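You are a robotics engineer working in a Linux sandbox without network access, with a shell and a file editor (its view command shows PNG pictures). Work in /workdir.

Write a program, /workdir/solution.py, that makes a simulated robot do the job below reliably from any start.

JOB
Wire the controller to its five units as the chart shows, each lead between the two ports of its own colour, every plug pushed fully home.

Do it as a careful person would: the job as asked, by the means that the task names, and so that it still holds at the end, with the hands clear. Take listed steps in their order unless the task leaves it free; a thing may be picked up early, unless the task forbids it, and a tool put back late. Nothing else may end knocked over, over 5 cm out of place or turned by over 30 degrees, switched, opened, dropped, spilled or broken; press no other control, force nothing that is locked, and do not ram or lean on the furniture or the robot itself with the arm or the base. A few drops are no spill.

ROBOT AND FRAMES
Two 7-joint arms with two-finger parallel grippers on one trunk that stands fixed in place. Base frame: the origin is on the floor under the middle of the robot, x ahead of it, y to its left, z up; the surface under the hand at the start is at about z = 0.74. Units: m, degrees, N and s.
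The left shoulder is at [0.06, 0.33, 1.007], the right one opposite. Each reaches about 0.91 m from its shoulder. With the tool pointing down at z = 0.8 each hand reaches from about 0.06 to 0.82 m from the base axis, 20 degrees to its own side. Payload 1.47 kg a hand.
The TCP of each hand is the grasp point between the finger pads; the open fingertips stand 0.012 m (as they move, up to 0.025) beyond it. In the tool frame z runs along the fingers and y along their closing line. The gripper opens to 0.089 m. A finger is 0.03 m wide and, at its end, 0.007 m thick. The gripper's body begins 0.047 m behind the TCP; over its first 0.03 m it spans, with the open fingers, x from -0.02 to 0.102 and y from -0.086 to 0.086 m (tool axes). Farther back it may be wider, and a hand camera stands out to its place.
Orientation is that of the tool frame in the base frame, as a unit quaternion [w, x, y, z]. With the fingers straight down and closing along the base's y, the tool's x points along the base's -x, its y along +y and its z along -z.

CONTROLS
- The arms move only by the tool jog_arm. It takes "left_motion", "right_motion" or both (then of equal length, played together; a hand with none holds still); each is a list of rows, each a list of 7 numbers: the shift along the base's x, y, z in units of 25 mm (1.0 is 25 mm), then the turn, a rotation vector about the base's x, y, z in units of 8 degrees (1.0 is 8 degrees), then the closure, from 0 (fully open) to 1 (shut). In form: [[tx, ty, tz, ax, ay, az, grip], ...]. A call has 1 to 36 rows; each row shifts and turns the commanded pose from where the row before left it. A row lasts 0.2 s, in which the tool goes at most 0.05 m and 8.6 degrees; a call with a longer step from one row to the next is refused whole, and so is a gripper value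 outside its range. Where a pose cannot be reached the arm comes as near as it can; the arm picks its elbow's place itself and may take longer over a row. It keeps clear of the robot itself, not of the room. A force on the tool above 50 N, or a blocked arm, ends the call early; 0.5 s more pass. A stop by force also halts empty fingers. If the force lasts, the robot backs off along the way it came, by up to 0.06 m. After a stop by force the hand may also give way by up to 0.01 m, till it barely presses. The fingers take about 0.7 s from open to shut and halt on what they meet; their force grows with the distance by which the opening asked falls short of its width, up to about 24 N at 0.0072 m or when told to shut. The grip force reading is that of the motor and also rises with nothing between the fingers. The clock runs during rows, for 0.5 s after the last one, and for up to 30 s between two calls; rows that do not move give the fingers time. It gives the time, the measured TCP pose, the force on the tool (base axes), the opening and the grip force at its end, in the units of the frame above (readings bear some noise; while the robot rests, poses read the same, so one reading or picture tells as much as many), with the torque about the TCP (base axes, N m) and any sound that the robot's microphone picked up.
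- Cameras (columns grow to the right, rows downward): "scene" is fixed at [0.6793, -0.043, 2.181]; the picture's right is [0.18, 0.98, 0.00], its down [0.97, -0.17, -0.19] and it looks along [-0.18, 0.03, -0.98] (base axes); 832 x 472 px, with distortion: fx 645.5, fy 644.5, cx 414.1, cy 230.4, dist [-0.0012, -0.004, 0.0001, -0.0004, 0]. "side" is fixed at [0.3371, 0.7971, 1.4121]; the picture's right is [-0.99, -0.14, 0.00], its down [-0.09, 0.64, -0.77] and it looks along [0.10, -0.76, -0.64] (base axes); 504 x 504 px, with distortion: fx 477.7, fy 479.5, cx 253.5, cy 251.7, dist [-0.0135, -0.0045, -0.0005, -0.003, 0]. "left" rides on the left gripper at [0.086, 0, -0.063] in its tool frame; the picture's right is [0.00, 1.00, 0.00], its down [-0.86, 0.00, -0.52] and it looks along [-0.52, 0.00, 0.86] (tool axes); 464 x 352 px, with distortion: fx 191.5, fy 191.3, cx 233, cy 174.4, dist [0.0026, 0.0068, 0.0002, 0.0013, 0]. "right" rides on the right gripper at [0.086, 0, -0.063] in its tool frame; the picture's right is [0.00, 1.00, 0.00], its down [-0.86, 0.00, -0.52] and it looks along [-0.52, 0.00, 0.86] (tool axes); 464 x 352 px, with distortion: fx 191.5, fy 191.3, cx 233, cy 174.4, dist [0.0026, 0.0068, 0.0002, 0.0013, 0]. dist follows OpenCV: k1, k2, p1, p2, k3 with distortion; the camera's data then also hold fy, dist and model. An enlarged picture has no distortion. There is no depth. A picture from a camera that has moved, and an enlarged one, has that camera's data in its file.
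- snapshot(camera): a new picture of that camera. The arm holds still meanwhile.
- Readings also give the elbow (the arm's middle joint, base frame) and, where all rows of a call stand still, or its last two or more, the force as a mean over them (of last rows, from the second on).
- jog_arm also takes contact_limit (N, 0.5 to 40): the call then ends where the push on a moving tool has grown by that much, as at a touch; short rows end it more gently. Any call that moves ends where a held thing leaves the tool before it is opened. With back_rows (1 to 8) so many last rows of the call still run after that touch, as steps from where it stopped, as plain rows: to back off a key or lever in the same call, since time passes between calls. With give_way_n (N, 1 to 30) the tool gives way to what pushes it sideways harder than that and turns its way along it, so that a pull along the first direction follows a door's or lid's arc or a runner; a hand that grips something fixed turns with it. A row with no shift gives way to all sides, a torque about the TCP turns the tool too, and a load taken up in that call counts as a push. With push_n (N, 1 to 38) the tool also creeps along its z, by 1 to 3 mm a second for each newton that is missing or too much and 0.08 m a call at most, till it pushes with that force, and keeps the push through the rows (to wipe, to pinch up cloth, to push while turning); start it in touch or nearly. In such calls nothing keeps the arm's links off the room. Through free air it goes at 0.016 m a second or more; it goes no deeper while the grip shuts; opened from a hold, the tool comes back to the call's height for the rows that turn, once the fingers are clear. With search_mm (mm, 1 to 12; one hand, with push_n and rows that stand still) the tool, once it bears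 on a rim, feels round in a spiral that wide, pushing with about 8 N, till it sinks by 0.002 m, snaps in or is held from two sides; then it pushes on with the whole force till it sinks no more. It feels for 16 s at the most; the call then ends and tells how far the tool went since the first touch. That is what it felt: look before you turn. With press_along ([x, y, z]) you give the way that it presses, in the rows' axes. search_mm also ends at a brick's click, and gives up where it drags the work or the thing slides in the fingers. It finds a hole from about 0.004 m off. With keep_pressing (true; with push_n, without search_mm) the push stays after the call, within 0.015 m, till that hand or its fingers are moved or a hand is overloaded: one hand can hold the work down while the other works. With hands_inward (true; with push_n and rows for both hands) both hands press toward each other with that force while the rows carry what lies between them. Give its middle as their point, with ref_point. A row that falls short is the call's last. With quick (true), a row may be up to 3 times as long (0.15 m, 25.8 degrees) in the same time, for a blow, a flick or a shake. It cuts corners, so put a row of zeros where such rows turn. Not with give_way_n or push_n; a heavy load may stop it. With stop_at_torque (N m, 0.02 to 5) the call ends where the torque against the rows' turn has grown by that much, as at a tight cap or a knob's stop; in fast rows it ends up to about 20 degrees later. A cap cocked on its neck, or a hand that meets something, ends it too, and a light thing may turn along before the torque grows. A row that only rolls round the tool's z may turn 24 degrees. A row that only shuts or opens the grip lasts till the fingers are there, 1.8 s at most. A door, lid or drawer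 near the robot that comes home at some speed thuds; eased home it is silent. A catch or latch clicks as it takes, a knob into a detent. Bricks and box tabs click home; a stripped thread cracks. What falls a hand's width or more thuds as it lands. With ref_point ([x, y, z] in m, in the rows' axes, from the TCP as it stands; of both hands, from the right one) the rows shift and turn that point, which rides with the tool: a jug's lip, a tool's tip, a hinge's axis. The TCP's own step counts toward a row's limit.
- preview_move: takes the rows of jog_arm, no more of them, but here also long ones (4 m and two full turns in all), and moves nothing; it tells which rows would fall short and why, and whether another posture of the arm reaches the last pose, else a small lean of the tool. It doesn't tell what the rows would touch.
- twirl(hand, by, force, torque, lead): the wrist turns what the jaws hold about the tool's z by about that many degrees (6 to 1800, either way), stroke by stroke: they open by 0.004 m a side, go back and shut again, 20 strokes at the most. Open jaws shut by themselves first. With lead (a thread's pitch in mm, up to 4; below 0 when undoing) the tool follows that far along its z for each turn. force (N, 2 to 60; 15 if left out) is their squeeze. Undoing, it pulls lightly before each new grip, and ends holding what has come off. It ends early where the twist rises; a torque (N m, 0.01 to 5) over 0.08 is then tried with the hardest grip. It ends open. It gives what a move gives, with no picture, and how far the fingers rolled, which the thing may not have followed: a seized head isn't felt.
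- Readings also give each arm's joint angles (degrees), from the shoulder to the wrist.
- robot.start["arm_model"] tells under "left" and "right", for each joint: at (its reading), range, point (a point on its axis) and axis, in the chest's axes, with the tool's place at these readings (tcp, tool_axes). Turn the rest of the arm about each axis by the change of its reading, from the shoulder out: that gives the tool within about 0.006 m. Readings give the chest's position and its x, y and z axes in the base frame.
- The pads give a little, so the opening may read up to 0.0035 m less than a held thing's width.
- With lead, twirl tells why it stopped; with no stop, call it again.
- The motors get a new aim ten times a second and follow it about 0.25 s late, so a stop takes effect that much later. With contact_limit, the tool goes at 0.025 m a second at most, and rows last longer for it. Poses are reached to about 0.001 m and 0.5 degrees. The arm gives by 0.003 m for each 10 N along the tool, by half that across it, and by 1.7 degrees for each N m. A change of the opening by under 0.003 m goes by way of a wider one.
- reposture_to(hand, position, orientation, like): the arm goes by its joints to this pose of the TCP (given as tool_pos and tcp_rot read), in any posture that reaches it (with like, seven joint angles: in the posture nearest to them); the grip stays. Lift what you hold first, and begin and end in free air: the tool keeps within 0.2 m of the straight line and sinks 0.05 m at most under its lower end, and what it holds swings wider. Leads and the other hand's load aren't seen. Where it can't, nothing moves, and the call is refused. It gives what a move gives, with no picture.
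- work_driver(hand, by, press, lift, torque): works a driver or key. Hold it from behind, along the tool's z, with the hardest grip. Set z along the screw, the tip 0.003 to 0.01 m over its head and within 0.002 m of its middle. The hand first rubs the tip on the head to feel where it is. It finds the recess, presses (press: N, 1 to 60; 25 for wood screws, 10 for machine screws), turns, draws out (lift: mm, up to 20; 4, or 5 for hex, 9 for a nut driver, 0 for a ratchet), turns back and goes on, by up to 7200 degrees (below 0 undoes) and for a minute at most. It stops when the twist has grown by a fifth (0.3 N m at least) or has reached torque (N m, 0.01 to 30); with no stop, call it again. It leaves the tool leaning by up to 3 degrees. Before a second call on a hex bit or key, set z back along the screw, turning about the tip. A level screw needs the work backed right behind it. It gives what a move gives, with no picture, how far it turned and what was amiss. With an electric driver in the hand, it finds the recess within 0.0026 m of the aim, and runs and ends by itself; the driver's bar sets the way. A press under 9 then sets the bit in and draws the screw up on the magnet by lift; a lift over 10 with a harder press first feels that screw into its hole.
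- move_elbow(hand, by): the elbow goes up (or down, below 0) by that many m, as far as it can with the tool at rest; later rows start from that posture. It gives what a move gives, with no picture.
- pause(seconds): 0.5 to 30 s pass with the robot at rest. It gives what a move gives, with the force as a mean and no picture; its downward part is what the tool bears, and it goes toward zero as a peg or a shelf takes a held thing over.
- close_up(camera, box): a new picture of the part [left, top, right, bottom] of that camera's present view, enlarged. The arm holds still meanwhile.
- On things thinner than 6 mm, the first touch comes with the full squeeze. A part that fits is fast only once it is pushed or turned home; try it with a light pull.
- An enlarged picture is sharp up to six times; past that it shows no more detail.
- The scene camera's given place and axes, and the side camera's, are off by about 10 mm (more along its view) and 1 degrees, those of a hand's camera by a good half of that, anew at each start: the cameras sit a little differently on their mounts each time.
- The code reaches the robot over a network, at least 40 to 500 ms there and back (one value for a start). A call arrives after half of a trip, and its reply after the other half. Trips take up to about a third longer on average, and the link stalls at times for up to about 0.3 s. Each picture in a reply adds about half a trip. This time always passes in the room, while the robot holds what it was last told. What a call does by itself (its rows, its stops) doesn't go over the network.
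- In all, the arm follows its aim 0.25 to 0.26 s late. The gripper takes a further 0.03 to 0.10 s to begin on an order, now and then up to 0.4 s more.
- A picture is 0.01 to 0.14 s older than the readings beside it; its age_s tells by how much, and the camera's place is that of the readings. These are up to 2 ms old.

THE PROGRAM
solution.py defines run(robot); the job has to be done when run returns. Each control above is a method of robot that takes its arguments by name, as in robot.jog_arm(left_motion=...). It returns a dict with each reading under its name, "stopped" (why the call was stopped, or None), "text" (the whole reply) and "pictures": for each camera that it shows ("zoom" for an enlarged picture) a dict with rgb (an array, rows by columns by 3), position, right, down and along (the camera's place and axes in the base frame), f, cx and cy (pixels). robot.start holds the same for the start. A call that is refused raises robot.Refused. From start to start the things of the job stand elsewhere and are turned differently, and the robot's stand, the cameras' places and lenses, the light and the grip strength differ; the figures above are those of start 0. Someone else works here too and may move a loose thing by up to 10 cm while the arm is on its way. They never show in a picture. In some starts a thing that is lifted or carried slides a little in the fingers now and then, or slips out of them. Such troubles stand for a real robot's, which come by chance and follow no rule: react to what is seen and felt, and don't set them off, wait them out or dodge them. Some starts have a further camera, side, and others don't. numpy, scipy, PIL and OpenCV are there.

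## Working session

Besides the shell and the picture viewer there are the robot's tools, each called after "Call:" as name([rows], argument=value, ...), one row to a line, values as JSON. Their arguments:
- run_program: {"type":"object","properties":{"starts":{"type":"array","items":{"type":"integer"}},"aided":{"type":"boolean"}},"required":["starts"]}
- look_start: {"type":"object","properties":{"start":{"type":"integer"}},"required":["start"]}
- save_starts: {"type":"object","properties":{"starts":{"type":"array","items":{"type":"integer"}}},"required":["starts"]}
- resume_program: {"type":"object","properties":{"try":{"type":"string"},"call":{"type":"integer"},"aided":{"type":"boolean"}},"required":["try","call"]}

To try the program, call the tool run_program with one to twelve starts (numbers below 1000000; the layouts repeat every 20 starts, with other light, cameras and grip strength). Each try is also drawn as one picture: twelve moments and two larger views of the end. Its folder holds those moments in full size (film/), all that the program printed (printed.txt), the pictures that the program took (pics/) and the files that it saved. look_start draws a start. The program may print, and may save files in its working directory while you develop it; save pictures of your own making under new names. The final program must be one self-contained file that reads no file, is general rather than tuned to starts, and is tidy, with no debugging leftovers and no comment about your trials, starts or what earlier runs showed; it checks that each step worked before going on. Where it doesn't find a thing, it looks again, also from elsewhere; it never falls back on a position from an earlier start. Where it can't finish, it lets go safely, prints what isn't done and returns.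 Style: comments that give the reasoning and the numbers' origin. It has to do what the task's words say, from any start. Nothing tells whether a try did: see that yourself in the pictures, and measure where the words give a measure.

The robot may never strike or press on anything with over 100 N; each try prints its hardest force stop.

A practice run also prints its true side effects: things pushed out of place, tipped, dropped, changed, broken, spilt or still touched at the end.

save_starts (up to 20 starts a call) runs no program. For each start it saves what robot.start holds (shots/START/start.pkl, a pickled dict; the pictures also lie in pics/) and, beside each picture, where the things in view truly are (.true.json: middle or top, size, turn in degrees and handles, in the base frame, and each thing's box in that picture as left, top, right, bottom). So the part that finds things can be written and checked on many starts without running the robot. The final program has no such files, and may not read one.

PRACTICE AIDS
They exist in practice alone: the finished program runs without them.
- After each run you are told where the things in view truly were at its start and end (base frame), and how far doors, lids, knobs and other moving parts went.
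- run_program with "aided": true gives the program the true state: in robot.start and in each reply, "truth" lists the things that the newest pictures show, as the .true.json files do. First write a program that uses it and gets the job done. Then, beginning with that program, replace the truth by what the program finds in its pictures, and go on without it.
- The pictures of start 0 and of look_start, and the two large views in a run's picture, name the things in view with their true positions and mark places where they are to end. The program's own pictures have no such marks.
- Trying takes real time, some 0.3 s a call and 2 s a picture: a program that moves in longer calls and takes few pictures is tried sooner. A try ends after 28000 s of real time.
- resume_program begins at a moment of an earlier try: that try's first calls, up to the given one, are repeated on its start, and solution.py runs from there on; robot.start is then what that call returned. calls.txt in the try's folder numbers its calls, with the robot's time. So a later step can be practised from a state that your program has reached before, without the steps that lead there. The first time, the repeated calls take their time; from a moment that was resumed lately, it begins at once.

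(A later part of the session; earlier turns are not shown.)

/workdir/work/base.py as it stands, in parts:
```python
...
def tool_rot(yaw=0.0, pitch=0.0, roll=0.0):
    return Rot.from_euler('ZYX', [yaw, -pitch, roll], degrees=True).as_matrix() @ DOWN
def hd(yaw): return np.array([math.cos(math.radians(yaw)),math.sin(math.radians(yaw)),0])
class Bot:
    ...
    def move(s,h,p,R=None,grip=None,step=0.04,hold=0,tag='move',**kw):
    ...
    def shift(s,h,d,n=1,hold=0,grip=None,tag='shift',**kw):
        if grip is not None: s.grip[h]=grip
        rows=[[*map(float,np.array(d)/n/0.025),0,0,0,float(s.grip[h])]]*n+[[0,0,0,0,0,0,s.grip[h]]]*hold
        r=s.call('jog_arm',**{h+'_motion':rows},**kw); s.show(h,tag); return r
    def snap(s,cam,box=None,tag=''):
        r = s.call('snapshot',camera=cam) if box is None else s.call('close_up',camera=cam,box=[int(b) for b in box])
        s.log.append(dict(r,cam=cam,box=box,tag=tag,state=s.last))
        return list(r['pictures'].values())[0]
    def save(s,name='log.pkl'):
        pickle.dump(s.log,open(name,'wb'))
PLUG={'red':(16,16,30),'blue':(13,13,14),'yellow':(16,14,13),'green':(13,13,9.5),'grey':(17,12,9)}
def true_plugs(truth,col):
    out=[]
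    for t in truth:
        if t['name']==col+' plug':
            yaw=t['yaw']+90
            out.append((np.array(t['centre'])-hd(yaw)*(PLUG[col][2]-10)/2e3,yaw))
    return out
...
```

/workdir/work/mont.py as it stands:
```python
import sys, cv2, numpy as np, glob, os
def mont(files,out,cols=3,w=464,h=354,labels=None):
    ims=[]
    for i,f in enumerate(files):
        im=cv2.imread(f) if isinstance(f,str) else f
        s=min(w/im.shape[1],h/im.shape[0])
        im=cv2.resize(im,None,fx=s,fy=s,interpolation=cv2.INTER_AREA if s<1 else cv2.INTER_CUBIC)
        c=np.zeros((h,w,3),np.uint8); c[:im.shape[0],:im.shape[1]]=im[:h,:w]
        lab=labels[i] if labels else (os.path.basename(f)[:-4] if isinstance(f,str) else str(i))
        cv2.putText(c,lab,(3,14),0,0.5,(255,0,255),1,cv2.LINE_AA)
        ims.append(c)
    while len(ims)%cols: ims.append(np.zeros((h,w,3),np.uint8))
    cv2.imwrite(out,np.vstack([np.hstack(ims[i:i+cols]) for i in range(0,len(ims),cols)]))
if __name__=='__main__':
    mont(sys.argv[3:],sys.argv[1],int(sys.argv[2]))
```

```bash
cd /workdir; python3 - <<'EOF'
import pickle,glob,sys
sys.path.insert(0,'work')
from mont import mont
log=pickle.load(open('runs/008_start2/log.pkl','rb'))
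for e in log:
    if 'cam' not in e: print(e)
ims=[]
for s in (2,18):
    log=pickle.load(open(f'runs/008_start{s}/log.pkl','rb'))
    ims+=[list(e['pictures'].values())[0]['rgb'][...,::-1].copy() for e in log if 'cam' in e][:5]
mont(ims,'work/m.png',5,w=380,h=290)
EOF
```

```text
{'stopped': None, 'text': 'left hand would fall short: row 3 (row 3: the arm is stretched; short by 0.097 m and 0.0 degrees; no clear posture reaches the last pose from here; it does with the tool turned by [-21.0, -21.0, 5.0] degrees about the base axes)', 'left hand would fall short': 'row 3 (row 3: the arm is stretched; short by 0.097 m and 0.0 degrees; no clear posture reaches the last pose from here; it does with the tool turned by [-21.0, -21.0, 5.0] degrees about the base axes)', 'truth': [{'name': 'red lead', 'centre': [0.419, 0.175, 0.743], 'corners': [[0.349, 0.208, 0.742], [0.358, 0.138, 0.742], [0.518, 0.119, 0.748], [0.522, 0.223, 0.748]], 'top_z': 0.748}, {'name': 'red plug', 'centre': [0.558, 0.222, 0.748], 'size': [0.016, 0.016, 0.076], 'yaw': -92.0, 'tilt': 90, 'foot_top_z': [0.74, 0.756]}, {'name': 'red plug', 'centre': [0.554, 0.118, 0.748], 'size': [0.016, 0.016, 0.076], 'yaw': -92.0, 'tilt': 90, 'foot_top_z': [0.74, 0.756]}, {'name': 'blue lead', 'centre': [0.377, -0.118, 0.743], 'corners': [[0.302, -0.127, 0.742], [0.454, -0.201, 0.746], [0.49, -0.103, 0.746], [0.324, -0.062, 0.742]], 'top_z': 0.746}, {'name': 'blue plug', 'centre': [0.517, -0.113, 0.746], 'size': [0.013, 0.013, 0.06], 'yaw': -110.0, 'tilt': 90, 'foot_top_z': [0.74, 0.753]}, {'name': 'blue plug', 'centre': [0.481, -0.21, 0.746], 'size': [0.013, 0.013, 0.06], 'yaw': -110.0, 'tilt': 90, 'foot_top_z': [0.74, 0.753]}, {'name': 'yellow lead', 'centre': [0.28, 0.261, 0.74], 'corners': [[0.209, 0.243, 0.733], [0.357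, 0.178, 0.748], [0.392, 0.277, 0.747], [0.246, 0.322, 0.74]], 'top_z': 0.748}, {'name': 'yellow plug', 'centre': [0.418, 0.268, 0.747], 'size': [0.016, 0.014, 0.059], 'yaw': -109.0, 'tilt': 90, 'foot_top_z': [0.74, 0.754]}, {'name': 'yellow plug', 'centre': [0.383, 0.169, 0.747], 'size': [0.016, 0.014, 0.059], 'yaw': -109.0, 'tilt': 89, 'foot_top_z': [0.74, 0.755]}, {'name': 'green lead', 'centre': [0.4, -0.345, 0.743], 'corners': [[0.325, -0.362, 0.742], [0.48, -0.425, 0.746], [0.511, -0.326, 0.746], [0.345, -0.292, 0.742]], 'top_z': 0.746}, {'name': 'green plug', 'centre': [0.536, -0.334, 0.746], 'size': [0.013, 0.013, 0.056], 'yaw': -108.0, 'tilt': 90, 'foot_top_z': [0.74, 0.753]}, {'name': 'green plug', 'centre': [0.504, -0.433, 0.746], 'size': [0.013, 0.013, 0.056], 'yaw': -108.0, 'tilt': 90, 'foot_top_z': [0.74, 0.753]}, {'name': 'grey lead', 'centre': [0.365, -0.002, 0.743], 'corners': [[0.293, -0.029, 0.742], [0.464, -0.058, 0.746], [0.467, 0.046, 0.746], [0.297, 0.035, 0.742]], 'top_z': 0.746}, {'name': 'grey plug', 'centre': [0.492, 0.045, 0.746], 'size': [0.017, 0.012, 0.055], 'yaw': -92.0, 'tilt': 90, 'foot_top_z': [0.74, 0.752]}, {'name': 'grey plug', 'centre': [0.489, -0.059, 0.746], 'size': [0.017, 0.012, 0.055], 'yaw': -92.0, 'tilt': 90, 'foot_top_z': [0.74, 0.752]}], 'pictures': {}}
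{'stopped': None, 'text': 'every row is in reach', 'every row is in reach': '', 'truth': [{'name': 'red lead', 'centre': [0.419, 0.175, 0.743], 'corners': [[0.349, 0.208, 0.742], [0.358, 0.138, 0.742], [0.518, 0.119, 0.748], [0.522, 0.223, 0.748]], 'top_z': 0.748}, {'name': 'red plug', 'centre': [0.558, 0.222, 0.748], 'size': [0.016, 0.016, 0.076], 'yaw': -92.0, 'tilt': 90, 'foot_top_z': [0.74, 0.756]}, {'name': 'red plug', 'centre': [0.554, 0.118, 0.748], 'size': [0.016, 0.016, 0.076], 'yaw': -92.0, 'tilt': 90, 'foot_top_z': [0.74, 0.756]}, {'name': 'blue lead', 'centre': [0.377, -0.118, 0.743], 'corners': [[0.302, -0.127, 0.742], [0.454, -0.201, 0.746], [0.49, -0.103, 0.746], [0.324, -0.062, 0.742]], 'top_z': 0.746}, {'name': 'blue plug', 'centre': [0.517, -0.113, 0.746], 'size': [0.013, 0.013, 0.06], 'yaw': -110.0, 'tilt': 90, 'foot_top_z': [0.74, 0.753]}, {'name': 'blue plug', 'centre': [0.481, -0.21, 0.746], 'size': [0.013, 0.013, 0.06], 'yaw': -110.0, 'tilt': 90, 'foot_top_z': [0.74, 0.753]}, {'name': 'yellow lead', 'centre': [0.28, 0.261, 0.74], 'corners': [[0.209, 0.243, 0.733], [0.357, 0.178, 0.748], [0.392, 0.277, 0.747], [0.246, 0.322, 0.74]], 'top_z': 0.748}, {'name': 'yellow plug', 'centre': [0.418, 0.268, 0.747], 'size': [0.016, 0.014, 0.059], 'yaw': -109.0, 'tilt': 90, 'foot_top_z': [0.74, 0.754]}, {'name': 'yellow plug', 'centre': [0.383, 0.169, 0.747], 'size': [0.016, 0.014, 0.059], 'yaw': -109.0, 'tilt': 89, 'foot_top_z': [0.74, 0.755]}, {'name': 'green lead', 'centre': [0.4, -0.345, 0.743], 'corners': [[0.325, -0.362, 0.742], [0.48, -0.425, 0.746], [0.511, -0.326, 0.746], [0.345, -0.292, 0.742]], 'top_z': 0.746}, {'name': 'green plug', 'centre': [0.536, -0.334, 0.746], 'size': [0.013, 0.013, 0.056], 'yaw': -108.0, 'tilt': 90, 'foot_top_z': [0.74, 0.753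]}, {'name': 'green plug', 'centre': [0.504, -0.433, 0.746], 'size': [0.013, 0.013, 0.056], 'yaw': -108.0, 'tilt': 90, 'foot_top_z': [0.74, 0.753]}, {'name': 'grey lead', 'centre': [0.365, -0.002, 0.743], 'corners': [[0.293, -0.029, 0.742], [0.464, -0.058, 0.746], [0.467, 0.046, 0.746], [0.297, 0.035, 0.742]], 'top_z': 0.746}, {'name': 'grey plug', 'centre': [0.492, 0.045, 0.746], 'size': [0.017, 0.012, 0.055], 'yaw': -92.0, 'tilt': 90, 'foot_top_z': [0.74, 0.752]}, {'name': 'grey plug', 'centre': [0.489, -0.059, 0.746], 'size': [0.017, 0.012, 0.055], 'yaw': -92.0, 'tilt': 90, 'foot_top_z': [0.74, 0.752]}], 'pictures': {}}
{'stopped': None, 'text': 'right hand would fall short: row 3 (row 3: the arm is stretched; short by 0.103 m and 0.0 degrees; no clear posture reaches the last pose from here; it does with the tool turned by [21.0, -21.0, -5.0] degrees about the base axes)', 'right hand would fall short': 'row 3 (row 3: the arm is stretched; short by 0.103 m and 0.0 degrees; no clear posture reaches the last pose from here; it does with the tool turned by [21.0, -21.0, -5.0] degrees about the base axes)', 'truth': [{'name': 'red lead', 'centre': [0.419, 0.175, 0.743], 'corners': [[0.349, 0.208, 0.742], [0.358, 0.138, 0.742], [0.518, 0.119, 0.748], [0.522, 0.223, 0.748]], 'top_z': 0.748}, {'name': 'red plug', 'centre': [0.558, 0.222, 0.748], 'size': [0.016, 0.016, 0.076], 'yaw': -92.0, 'tilt': 90, 'foot_top_z': [0.74, 0.756]}, {'name': 'red plug', 'centre': [0.554, 0.118, 0.748], 'size': [0.016, 0.016, 0.076], 'yaw': -92.0, 'tilt': 90, 'foot_top_z': [0.74, 0.756]}, {'name': 'blue lead', 'centre': [0.377, -0.118, 0.743], 'corners': [[0.302, -0.127, 0.742], [0.454, -0.201, 0.746], [0.49, -0.103, 0.746], [0.324, -0.062, 0.742]], 'top_z': 0.746}, {'name': 'blue plug', 'centre':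 [0.517, -0.113, 0.746], 'size': [0.013, 0.013, 0.06], 'yaw': -110.0, 'tilt': 90, 'foot_top_z': [0.74, 0.753]}, {'name': 'blue plug', 'centre': [0.481, -0.21, 0.746], 'size': [0.013, 0.013, 0.06], 'yaw': -110.0, 'tilt': 90, 'foot_top_z': [0.74, 0.753]}, {'name': 'yellow lead', 'centre': [0.28, 0.261, 0.74], 'corners': [[0.209, 0.243, 0.733], [0.357, 0.178, 0.748], [0.392, 0.277, 0.747], [0.246, 0.322, 0.74]], 'top_z': 0.748}, {'name': 'yellow plug', 'centre': [0.418, 0.268, 0.747], 'size': [0.016, 0.014, 0.059], 'yaw': -109.0, 'tilt': 90, 'foot_top_z': [0.74, 0.754]}, {'name': 'yellow plug', 'centre': [0.383, 0.169, 0.747], 'size': [0.016, 0.014, 0.059], 'yaw': -109.0, 'tilt': 89, 'foot_top_z': [0.74, 0.755]}, {'name': 'green lead', 'centre': [0.4, -0.345, 0.743], 'corners': [[0.325, -0.362, 0.742], [0.48, -0.425, 0.746], [0.511, -0.326, 0.746], [0.345, -0.292, 0.742]], 'top_z': 0.746}, {'name': 'green plug', 'centre': [0.536, -0.334, 0.746], 'size': [0.013, 0.013, 0.056], 'yaw': -108.0, 'tilt': 90, 'foot_top_z': [0.74, 0.753]}, {'name': 'green plug', 'centre': [0.504, -0.433, 0.746], 'size': [0.013, 0.013, 0.056], 'yaw': -108.0, 'tilt': 90, 'foot_top_z': [0.74, 0.753]}, {'name': 'grey lead', 'centre': [0.365, -0.002, 0.743], 'corners': [[0.293, -0.029, 0.742], [0.464, -0.058, 0.746], [0.467, 0.046, 0.746], [0.297, 0.035, 0.742]], 'top_z': 0.746}, {'name': 'grey plug', 'centre': [0.492, 0.045, 0.746], 'size': [0.017, 0.012, 0.055], 'yaw': -92.0, 'tilt': 90, 'foot_top_z': [0.74, 0.752]}, {'name': 'grey plug', 'centre': [0.489, -0.059, 0.746], 'size': [0.017, 0.012, 0.055], 'yaw': -92.0, 'tilt': 90, 'foot_top_z': [0.74, 0.752]}], 'pictures': {}}
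{'stopped': None, 'text': 'every row is in reach', 'every row is in reach': '', 'truth': [{'name': 'red lead', 'centre': [0.419, 0.175, 0.743], 'corners': [[0.349, 0.208, 0.742], [0.358, 0.138, 0.742], [0.518, 0.119, 0.748], [0.522, 0.223, 0.748]], 'top_z': 0.748}, {'name': 'red plug', 'centre': [0.558, 0.222, 0.748], 'size': [0.016, 0.016, 0.076], 'yaw': -92.0, 'tilt': 90, 'foot_top_z': [0.74, 0.756]}, {'name': 'red plug', 'centre': [0.554, 0.118, 0.748], 'size': [0.016, 0.016, 0.076], 'yaw': -92.0, 'tilt': 90, 'foot_top_z': [0.74, 0.756]}, {'name': 'blue lead', 'centre': [0.377, -0.118, 0.743], 'corners': [[0.302, -0.127, 0.742], [0.454, -0.201, 0.746], [0.49, -0.103, 0.746], [0.324, -0.062, 0.742]], 'top_z': 0.746}, {'name': 'blue plug', 'centre': [0.517, -0.113, 0.746], 'size': [0.013, 0.013, 0.06], 'yaw': -110.0, 'tilt': 90, 'foot_top_z': [0.74, 0.753]}, {'name': 'blue plug', 'centre': [0.481, -0.21, 0.746], 'size': [0.013, 0.013, 0.06], 'yaw': -110.0, 'tilt': 90, 'foot_top_z': [0.74, 0.753]}, {'name': 'yellow lead', 'centre': [0.28, 0.261, 0.74], 'corners': [[0.209, 0.243, 0.733], [0.357, 0.178, 0.748], [0.392, 0.277, 0.747], [0.246, 0.322, 0.74]], 'top_z': 0.748}, {'name': 'yellow plug', 'centre': [0.418, 0.268, 0.747], 'size': [0.016, 0.014, 0.059], 'yaw': -109.0, 'tilt': 90, 'foot_top_z': [0.74, 0.754]}, {'name': 'yellow plug', 'centre': [0.383, 0.169, 0.747], 'size': [0.016, 0.014, 0.059], 'yaw': -109.0, 'tilt': 89, 'foot_top_z': [0.74, 0.755]}, {'name': 'green lead', 'centre': [0.4, -0.345, 0.743], 'corners': [[0.325, -0.362, 0.742], [0.48, -0.425, 0.746], [0.511, -0.326, 0.746], [0.345, -0.292, 0.742]], 'top_z': 0.746}, {'name': 'green plug', 'centre': [0.536, -0.334, 0.746], 'size': [0.013, 0.013, 0.056], 'yaw': -108.0, 'tilt': 90, 'foot_top_z': [0.74, 0.753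]}, {'name': 'green plug', 'centre': [0.504, -0.433, 0.746], 'size': [0.013, 0.013, 0.056], 'yaw': -108.0, 'tilt': 90, 'foot_top_z': [0.74, 0.753]}, {'name': 'grey lead', 'centre': [0.365, -0.002, 0.743], 'corners': [[0.293, -0.029, 0.742], [0.464, -0.058, 0.746], [0.467, 0.046, 0.746], [0.297, 0.035, 0.742]], 'top_z': 0.746}, {'name': 'grey plug', 'centre': [0.492, 0.045, 0.746], 'size': [0.017, 0.012, 0.055], 'yaw': -92.0, 'tilt': 90, 'foot_top_z': [0.74, 0.752]}, {'name': 'grey plug', 'centre': [0.489, -0.059, 0.746], 'size': [0.017, 0.012, 0.055], 'yaw': -92.0, 'tilt': 90, 'foot_top_z': [0.74, 0.752]}], 'pictures': {}}
```

View /workdir/work/m.png

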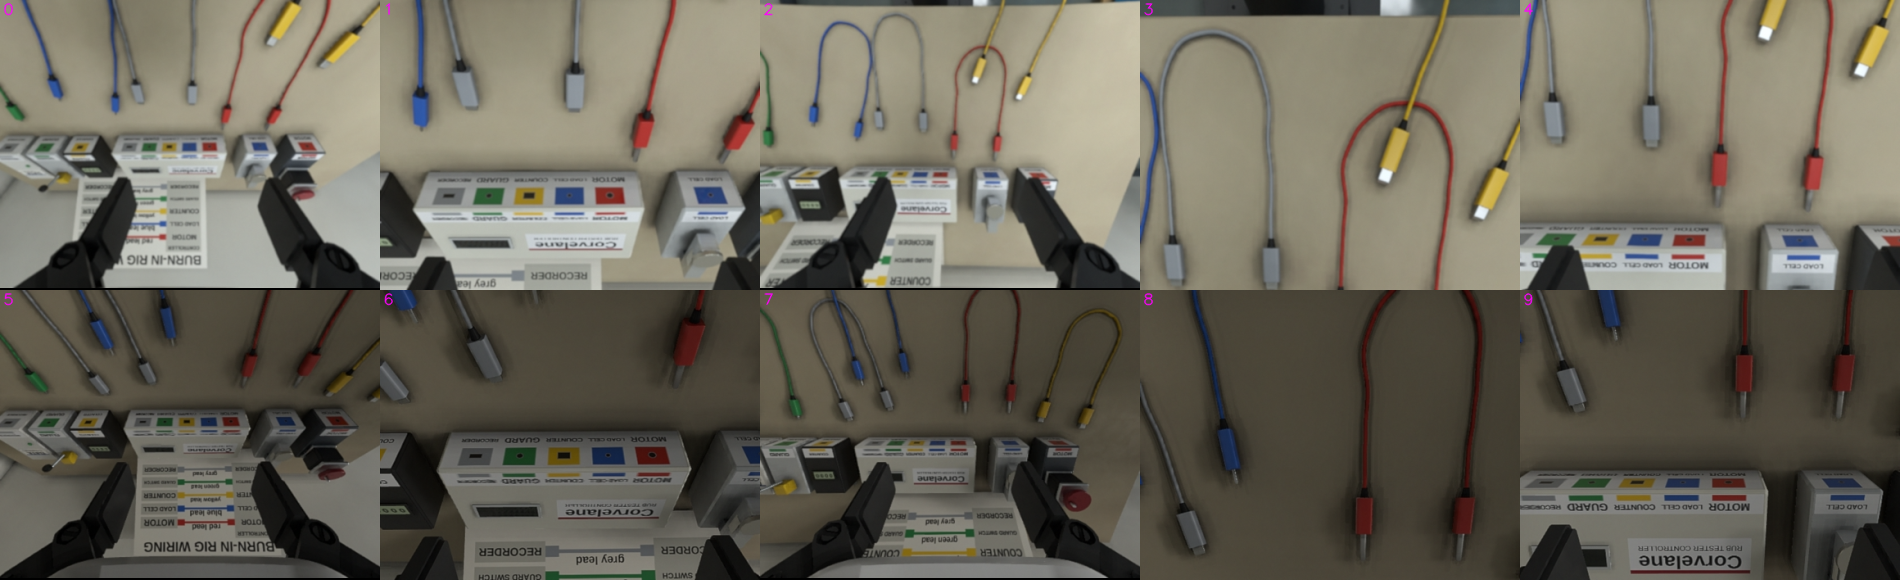

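```bash
cd /workdir; cat > work/col.py <<'EOF'
import pickle,json,glob,numpy as np,cv2
np.set_printoptions(suppress=True,precision=2,linewidth=170)
def proj(p,P):
    R=np.array([p['right'],p['down'],p['along']]).T
    c=(P-p['position'])@R
    return c[...,:2]/c[...,2:]*p['f']+[p['cx'],p['cy']]
res={}
tabs=[]
for i in range(20):
    d=pickle.load(open(f'shots/{i}/start.pkl','rb'))
    for h in ('left','right'):
        p=d['pictures'][h]; L=np.log(p['rgb'].astype(float)+4)
        F=np.stack([L[...,0]-L[...,1],L[...,2]-L[...,1],L.mean(-1)],-1)
        tab=np.median(F[60:170,120:340].reshape(-1,3),0); tabs.append(tab)
        for t in json.load(open(f'shots/{i}/pics/000_{h}.true.json'))['things']:
            if 'plug' not in t['name']: continue
            x0,y0,x1,y1=t['box']
            if x0<0 or y0<0 or x1>464 or y1>205: continue
            f=(F[y0:y1,x0:x1]-tab).reshape(-1,3); k=np.argsort(-np.hypot(f[:,0],f[:,1]))[:max(5,len(f)//8)]
            res.setdefault(t['name'],[]).append(np.median(f[k],0))
print('table',np.percentile(tabs,[0,50,100],axis=0).T)
for k,v in res.items():
    v=np.array(v); ang=np.degrees(np.arctan2(v[:,1],v[:,0])); 
    if 'green' in k: ang%=360
    print(k,len(v),'ang',np.percentile(ang,[0,5,50,95,100]),'mag',np.percentile(np.hypot(v[:,0],v[:,1]),[0,5,50,95,100]),'lum',np.percentile(v[:,2],[0,50,100]))
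EOF
python3 work/col.py
```

```text
Traceback (most recent call last):
  File "/workdir/work/col.py", line 17, in <module>
    x0,y0,x1,y1=t['box']
                ~^^^^^^^
KeyError: 'box'
```

```bash
cd /workdir; sed -i "s/if 'plug' not in t\['name'\]: continue/if 'plug' not in t['name'] or 'box' not in t: continue/" work/col.py; python3 work/col.py
```

```text
table [[ 0.    0.08  0.17]
 [-0.26 -0.19 -0.12]
 [ 4.23  4.94  5.22]]
red plug 74 ang [-3.04 -2.32  3.25  5.19  6.76] mag [0.74 0.88 0.99 1.05 1.14] lum [-1.3  -0.61 -0.4 ]
blue plug 75 ang [119.1  121.05 125.81 128.44 129.16] mag [0.67 0.74 0.9  0.99 1.05] lum [-0.68 -0.41  0.04]
yellow plug 49 ang [-86.47 -83.78 -82.03 -80.19 -77.96] mag [0.66 0.78 1.05 1.31 1.45] lum [-0.89 -0.37  0.01]
grey plug 80 ang [113.14 113.43 114.81 116.67 118.35] mag [0.19 0.2  0.21 0.23 0.24] lum [-0.09  0.05  0.42]
green plug 50 ang [201.79 202.41 204.47 205.83 206.26] mag [0.73 0.77 0.88 0.95 0.99] lum [-0.89 -0.6  -0.31]
```

```bash
cd /workdir
cat > work/e7.py <<'EOF'
HUE={'red':(3,1.0),'blue':(126,.9),'yellow':(-82,1.05),'grey':(115,.21),'green':(204,.88)}
def find_bight(b,h,col,truth):
    ps=true_plugs(truth,col); mid=(ps[0][0]+ps[1][0])/2; yaw=(ps[0][1]+ps[1][1])/2
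    g=mid-hd(yaw)*0.2
    b.move(h,[g[0]+0.08,g[1],0.90],tool_rot(0,-15))
    p=b.snap(h,[116,40,348,216],'bight')
    L=np.log(p['rgb'].astype(float)+4); F=np.stack([L[...,0]-L[...,1],L[...,2]-L[...,1]],-1); F-=np.median(F[200:].reshape(-1,2),0)
    a,m=HUE[col]; D=np.linalg.norm(F-m*hd(a)[:2],axis=-1)+(L.mean(-1)<np.median(L[200:])-1.0)
    s=np.arange(0.16,0.23,0.0005); P=mid-s[:,None]*hd(yaw); P[:,2]=0.742
    R=np.array([p['right'],p['down'],p['along']]).T; c=(P-p['position']-R@[0.001,0.001,0.005])@R; uv=np.round(c[:,:2]/c[:,2:]*p['f']+[p['cx'],p['cy']]).astype(int)
    v=np.convolve(D[uv[:,1].clip(0,350),uv[:,0].clip(0,463)],np.ones(5),'same')[3:-3]; k=v.argmin()+3
    note('bight',col,s[k],P[k]); return P[k],yaw
def note(*a): print(*a,file=LOG)
LOG=open('log.txt','w')
def tr(b,cols):
    for t in b.log[-1]['truth']:
        if 'plug' in t['name'] and t['name'].split()[0] in cols: note('    ',t['name'],t['centre'],t['yaw']+90,t['tilt'],t['foot_top_z'])
def carry(b,h,col,truth,to,back=0.0):
    s=1 if h=='left' else -1
    g,yaw=find_bight(b,h,col,truth)
    R=tool_rot(yaw+s*90)
    b.move(h,[g[0],g[1],0.82],R,grip=0.68)
    b.move(h,[g[0],g[1],0.7665],R,step=0.02)
    b.shift(h,[0,0,0],grip=1.0,tag='close')
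    g=np.array([g[0],g[1],0.7665])
    if back:
        b.move(h,g-hd(yaw)*back+[0,0,0.08],step=0.02); b.snap('side'); tr(b,[col])
        b.move(h,g-hd(yaw)*back+[0,0,0.16],step=0.02); b.snap('side'); tr(b,[col])
    else:
        b.move(h,g+hd(yaw)*0.03+[0,0,0.1],step=0.03); b.snap('side'); tr(b,[col])
        b.move(h,g+hd(yaw)*0.08+[0,0,0.2],step=0.03); b.snap('side'); tr(b,[col])
    b.move(h,g+hd(yaw)*0.10+[0,0,0.29],step=0.03); b.snap('side'); tr(b,[col])
    R=tool_rot(s*90); t=np.array([to[0]-0.195,to[1],0.7665])
    b.move(h,t+[0.13,0,0.29],R,step=0.03,hold=3); b.snap('side'); tr(b,[col])
    b.move(h,t+[0.11,0,0.2],R,step=0.03); b.snap('side'); tr(b,[col])
    b.move(h,t+[0.03,0,0.1],R,step=0.03); tr(b,[col])
    b.move(h,t+[0,0,0.01],R,step=0.03)
    b.shift(h,[0,0,0],grip=0.68,tag='open')
    b.shift(h,[0,0,0.15],n=5)
    b.move(h,[0.45,to[1],1.05],tool_rot(0,-13),grip=0); b.snap(h); note('end'); tr(b,PLUG)
def run(robot):
    import builtins
    b=Bot(robot)
    show=b.show
    def quiet(h,tag=''):
        r=b.last; note(tag,h,r[h+'_tool_pos'],'F',r[h+'_ft_force'],'w',r[h+'_width'],'el',r[h+'_elbow'],[l for l in r['text'].split('\n') if not any(l.startswith(k) for k in ('t:','left','right','chest'))])
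    b.show=quiet
    b.move('right',[0.30,-0.55,1.05],tool_rot())
    truth=robot.start['truth']
    carry(b,'left','yellow',truth,[0.52,-0.02])
    b.save(); LOG.close()
EOF
cat work/base.py work/e7.py > solution.py
```

```text
(no output)
```

Call:
run_program(starts=[0,2], aided=true)

```text
start 0: the program ran to its end; ended at 39 s after 22 calls; force stops 0; side effects: rig yellow lead is still touched; picture: runs/009_start0/film.png
truly, at the start (base frame, m): red lead middle [0.358, 0.167, 0.743]; red plug middle [0.502, 0.189, 0.748], turned -102.0 degrees; red plug middle [0.48, 0.087, 0.748], turned -102.0 degrees; blue lead middle [0.313, -0.017, 0.742]; blue plug middle [0.451, -0.002, 0.746], turned -106.0 degrees; blue plug middle [0.423, -0.102, 0.746], turned -106.0 degrees; yellow lead middle [0.477, 0.443, 0.743]; yellow plug middle [0.611, 0.407, 0.747], turned -127.0 degrees; yellow plug middle [0.548, 0.324, 0.747], turned -127.0 degrees; green lead middle [0.382, -0.38, 0.743]; green plug middle [0.482, -0.286, 0.746], turned -69.0 degrees; green plug middle [0.519, -0.383, 0.746], turned -69.0 degrees; grey lead middle [0.427, 0.038, 0.748]; grey plug middle [0.564, 0.033, 0.746], turned -117.0 degrees; grey plug middle [0.517, -0.059, 0.746], turned -117.0 degrees
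truly, at the end (base frame, m): red lead middle [0.358, 0.167, 0.743]; red plug middle [0.502, 0.189, 0.748], turned -102.0 degrees; red plug middle [0.48, 0.087, 0.748], turned -102.0 degrees; blue lead middle [0.313, -0.018, 0.742]; blue plug middle [0.451, -0.002, 0.746], turned -104.0 degrees; blue plug middle [0.423, -0.102, 0.746], turned -106.0 degrees; yellow lead middle [0.45, 0.034, 0.998]; yellow plug middle [0.483, 0.017, 0.885], turned -175.0 degrees; yellow plug middle [0.433, 0.031, 0.859], turned 173.0 degrees; green lead middle [0.382, -0.38, 0.743]; green plug middle [0.482, -0.286, 0.746], turned -69.0 degrees; green plug middle [0.519, -0.383, 0.746], turned -69.0 degrees; grey lead middle [0.426, 0.036, 0.748]; grey plug middle [0.564, 0.033, 0.746], turned -117.0 degrees; grey plug middle [0.516, -0.059, 0.746], turned -117.0 degrees

start 2: the program ran to its end; ended at 32 s after 22 calls; force stops 0; side effects: none; picture: runs/009_start2/film.png
truly, at the start (base frame, m): red lead middle [0.419, 0.175, 0.743]; red plug middle [0.558, 0.222, 0.748], turned -92.0 degrees; red plug middle [0.554, 0.118, 0.748], turned -92.0 degrees; blue lead middle [0.377, -0.118, 0.743]; blue plug middle [0.517, -0.113, 0.746], turned -110.0 degrees; blue plug middle [0.481, -0.21, 0.746], turned -110.0 degrees; yellow lead middle [0.28, 0.261, 0.74]; yellow plug middle [0.418, 0.268, 0.747], turned -109.0 degrees; yellow plug middle [0.383, 0.169, 0.747], turned -109.0 degrees; green lead middle [0.4, -0.345, 0.743]; green plug middle [0.536, -0.334, 0.746], turned -108.0 degrees; green plug middle [0.504, -0.433, 0.746], turned -108.0 degrees; grey lead middle [0.365, -0.002, 0.743]; grey plug middle [0.492, 0.045, 0.746], turned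 -92.0 degrees; grey plug middle [0.489, -0.059, 0.746], turned -92.0 degrees
truly, at the end (base frame, m): red lead middle [0.419, 0.175, 0.743]; red plug middle [0.558, 0.222, 0.748], turned -92.0 degrees; red plug middle [0.554, 0.118, 0.748], turned -92.0 degrees; blue lead middle [0.377, -0.118, 0.743]; blue plug middle [0.517, -0.113, 0.746], turned -110.0 degrees; blue plug middle [0.481, -0.21, 0.746], turned -110.0 degrees; yellow lead middle [0.28, 0.261, 0.74]; yellow plug middle [0.418, 0.268, 0.747], turned -109.0 degrees; yellow plug middle [0.383, 0.169, 0.747], turned -109.0 degrees; green lead middle [0.4, -0.345, 0.743]; green plug middle [0.536, -0.334, 0.746], turned -108.0 degrees; green plug middle [0.504, -0.433, 0.746], turned -108.0 degrees; grey lead middle [0.365, -0.002, 0.743]; grey plug middle [0.492, 0.045, 0.746], turned -92.0 degrees; grey plug middle [0.489, -0.059, 0.746], turned -92.0 degrees
```

```bash
cd /workdir; for d in $(ls -d runs/*/ | tail -2); do echo $d; grep -vE "(red|blue|green|grey) plug" $d/log.txt | cut -c1-170; done; python3 work/mont.py work/m.png 6 $(for d in $(ls -d runs/*/ | tail -2); do ls $d/pics/*.png | grep -v 000_ | tail -6; done )
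```

```text
runs/009_start0/
move err [ 0.3 -0.8 -0.2] [0.  0.  0.1] right [0.3003, -0.5508, 1.0498] F [0.1, -0.2, 0.5] w 0.0887 el [-0.0783, -0.5681, 1.1198] []
move err [0.3 0.7 0.2] [-0.1  0.2  0. ] left [0.4989, 0.4875, 0.9002] F [0.9, -0.6, -0.2] w 0.089 el [0.1453, 0.5183, 1.222] []
bight yellow 0.20600000000000004 [0.4138 0.4904 0.742 ]
move err [ 0.7 -0.4 -0.8] [ 0.2 -0.2  0.1] left [0.4145, 0.49, 0.8192] F [-0.4, -0.7, -0.6] w 0.0287 el [0.0534, 0.4658, 1.2709] []
move err [-0.6  1.   0.9] [-0.1  0.2 -0. ] left [0.4132, 0.4914, 0.7674] F [-0.2, 0.7, 0.4] w 0.0287 el [0.0854, 0.4851, 1.2583] []
close left [0.4132, 0.4911, 0.7677] F [-0.6, 0.6, 0.4] w 0.0015 el [0.0852, 0.4895, 1.2604] []
move err [-1.6 -0.8 -1.5] [0. 0. 0.] left [0.4361, 0.4715, 0.865] F [0.4, 0.3, -0.1] w 0.0015 el [0.053, 0.4584, 1.2759] []
     yellow plug [0.601, 0.412, 0.749] -40.0 84 [0.739, 0.759]
     yellow plug [0.545, 0.326, 0.748] -38.0 87 [0.739, 0.757]
move err [0.4 0.3 1.1] [0. 0. 0.] left [0.4781, 0.4425, 0.9676] F [0.0, 0.2, -0.3] w 0.0015 el [0.057, 0.449, 1.2826] []
     yellow plug [0.569, 0.437, 0.763] -38.0 44 [0.736, 0.789]
     yellow plug [0.521, 0.355, 0.76] -40.0 52 [0.736, 0.784]
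move err [ 3.6 -1.3  1.9] [0. 0. 0.] left [0.4972, 0.4289, 1.0584] F [0.4, 0.7, -0.3] w 0.0011 el [0.0722, 0.4298, 1.2851] []
     yellow plug [0.477, 0.48, 0.826] -36.0 15 [0.796, 0.857]
     yellow plug [0.453, 0.428, 0.819] -36.0 12 [0.789, 0.85]
move err [-1.1 -1.6 -4.9] [ 0.   0.2 -0.3] left [0.4539, -0.0216, 1.0516] F [-0.6, 0.1, -0.7] w 0.0011 el [0.1174, 0.2387, 1.2833] []
     yellow plug [0.48, 0.021, 0.815] 1.0 6 [0.785, 0.846]
     yellow plug [0.494, -0.043, 0.814] 1.0 10 [0.783, 0.845]
move err [2.  1.3 3.1] [-0.  -0.2  0.2] left [0.437, -0.0187, 0.9696] F [0.4, -0.5, 0.4] w 0.0011 el [0.1114, 0.2474, 1.2877] []
     yellow plug [0.404, 0.025, 0.768] -3.0 30 [0.737, 0.798]
     yellow plug [0.405, -0.058, 0.765] 6.0 43 [0.738, 0.792]
move err [-2.2  1.2 -0.7] [ 0.1 -0.2  0.2] left [0.3528, -0.0188, 0.8658] F [0.2, 0.2, -0.5] w 0.0011 el [0.0968, 0.2588, 1.2954] []
     yellow plug [0.404, 0.025, 0.768] -3.0 30 [0.737, 0.798]
     yellow plug [0.405, -0.058, 0.765] 6.0 43 [0.738, 0.792]
move err [ 0.5 -1.9  0.9] [-0.1  0.1  0.1] left [0.3255, -0.0219, 0.7774] F [0.8, -1.1, 0.5] w 0.0011 el [0.0994, 0.2068, 1.2746] []
open left [0.3254, -0.0215, 0.7769] F [-0.5, 0.5, 0.1] w 0.0286 el [0.0994, 0.2068, 1.2746] []
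shift left [0.3244, -0.0231, 0.9271] F [0.7, 0.2, 0.7] w 0.0286 el [0.0892, 0.3039, 1.3018] []
move err [0.  1.5 0.5] [ 0.1  0.2 -0.1] left [0.45, -0.0185, 1.0505] F [0.2, 0.1, 0.0] w 0.089 el [0.1496, 0.2086, 1.2638] []
end
     yellow plug [0.489, 0.026, 0.884] -84.0 2 [0.855, 0.914]
     yellow plug [0.406, 0.021, 0.86] 263.0 4 [0.83, 0.89]
runs/009_start2/
move err [ 1.7 -0.5 -0.1] [ 0.  -0.1  0. ] right [0.3017, -0.5505, 1.0499] F [-0.2, 0.8, -0.4] w 0.0889 el [-0.0785, -0.5693, 1.1238] []
move err [ 0.1 -1.4  0.3] [-0.   0.1 -0.1] left [0.2901, 0.2827, 0.9003] F [0.2, 0.3, -0.3] w 0.0888 el [-0.0205, 0.4415, 1.2724] []
bight yellow 0.20200000000000004 [0.2081 0.2848 0.742 ]
move err [ 0.6 -0.8 -0.8] [-0.3 -0.2  0. ] left [0.2087, 0.284, 0.8192] F [-0.6, -0.4, -0.1] w 0.0289 el [-0.0144, 0.5956, 0.8962] []
move err [ 0.6 -0.1 50.7] [ 0.2 -0.   0.1] left [0.2087, 0.2847, 0.8172] F [-0.4, 0.0, -0.5] w 0.0289 el [-0.0114, 0.5967, 0.898] []
close left [0.2087, 0.2846, 0.8172] F [-0.5, -1.0, -0.6] w 0.0 el [-0.0114, 0.5967, 0.898] []
move err [-0.6  0.2 -0.9] [ 0.2 -0.  -0.1] left [0.2359, 0.2752, 0.8656] F [-0.9, -0.1, -0.3] w 0.0 el [0.0397, 0.6254, 0.989] []
     yellow plug [0.418, 0.268, 0.747] -19.0 90 [0.74, 0.754]
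     yellow plug [0.383, 0.169, 0.747] -19.0 89 [0.74, 0.755]
move err [ 0.2 -0.8  1. ] [-0.2  0.   0. ] left [0.2839, 0.2579, 0.9675] F [-0.1, 0.3, -0.1] w 0.0 el [0.1177, 0.6152, 1.0713] []
     yellow plug [0.418, 0.268, 0.747] -19.0 90 [0.74, 0.754]
     yellow plug [0.383, 0.169, 0.747] -19.0 89 [0.74, 0.755]
move err [1.7 0.3 1.4] [0. 0. 0.] left [0.3043, 0.2525, 1.0579] F [-0.5, -0.3, -0.4] w 0.0 el [0.1383, 0.5895, 1.1246] []
     yellow plug [0.418, 0.268, 0.747] -19.0 90 [0.74, 0.754]
     yellow plug [0.383, 0.169, 0.747] -19.0 89 [0.74, 0.755]
move err [0.1 0.1 0.8] [-0.1  0.1  0.2] left [0.4551, -0.0199, 1.0573] F [0.0, -0.1, 1.0] w 0.0 el [0.2502, 0.3465, 1.2361] []
     yellow plug [0.418, 0.268, 0.747] -19.0 90 [0.74, 0.754]
     yellow plug [0.383, 0.169, 0.747] -19.0 89 [0.74, 0.755]
move err [-0.4  1.2 -0.8] [-0.1  0.1  0.2] left [0.4346, -0.0188, 0.9657] F [-0.6, -0.3, 0.0] w 0.0 el [0.2618, 0.371, 1.2212] []
     yellow plug [0.418, 0.268, 0.747] -19.0 90 [0.74, 0.754]
     yellow plug [0.383, 0.169, 0.747] -19.0 89 [0.74, 0.755]
move err [ 1.5  0.8 -0.4] [ 0.   0.2 -0.2] left [0.3565, -0.0192, 0.8661] F [-0.1, 0.6, -0.3] w 0.0 el [0.2643, 0.3798, 1.2157] []
     yellow plug [0.418, 0.268, 0.747] -19.0 90 [0.74, 0.754]
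     yellow plug [0.383, 0.169, 0.747] -19.0 89 [0.74, 0.755]
move err [-3.  -0.6  2.2] [ 0.2 -0.1 -0.2] left [0.322, -0.0206, 0.7787] F [-0.3, 0.2, 0.6] w 0.0 el [0.2826, 0.3539, 1.2008] []
open left [0.3222, -0.0206, 0.779] F [0.2, 0.9, -0.6] w 0.028 el [0.2826, 0.3539, 1.2008] []
shift left [0.3204, -0.0218, 0.9279] F [0.1, 0.4, -1.0] w 0.028 el [0.2427, 0.3914, 1.2328] []
move err [ 4.4  1.1 -2.4] [-0.1  0.2  0.2] left [0.4544, -0.0189, 1.0476] F [-0.4, 0.4, 0.1] w 0.0888 el [0.3097, 0.3312, 1.1661] []
end
     yellow plug [0.418, 0.268, 0.747] -19.0 90 [0.74, 0.754]
     yellow plug [0.383, 0.169, 0.747] -19.0 89 [0.74, 0.755]
```

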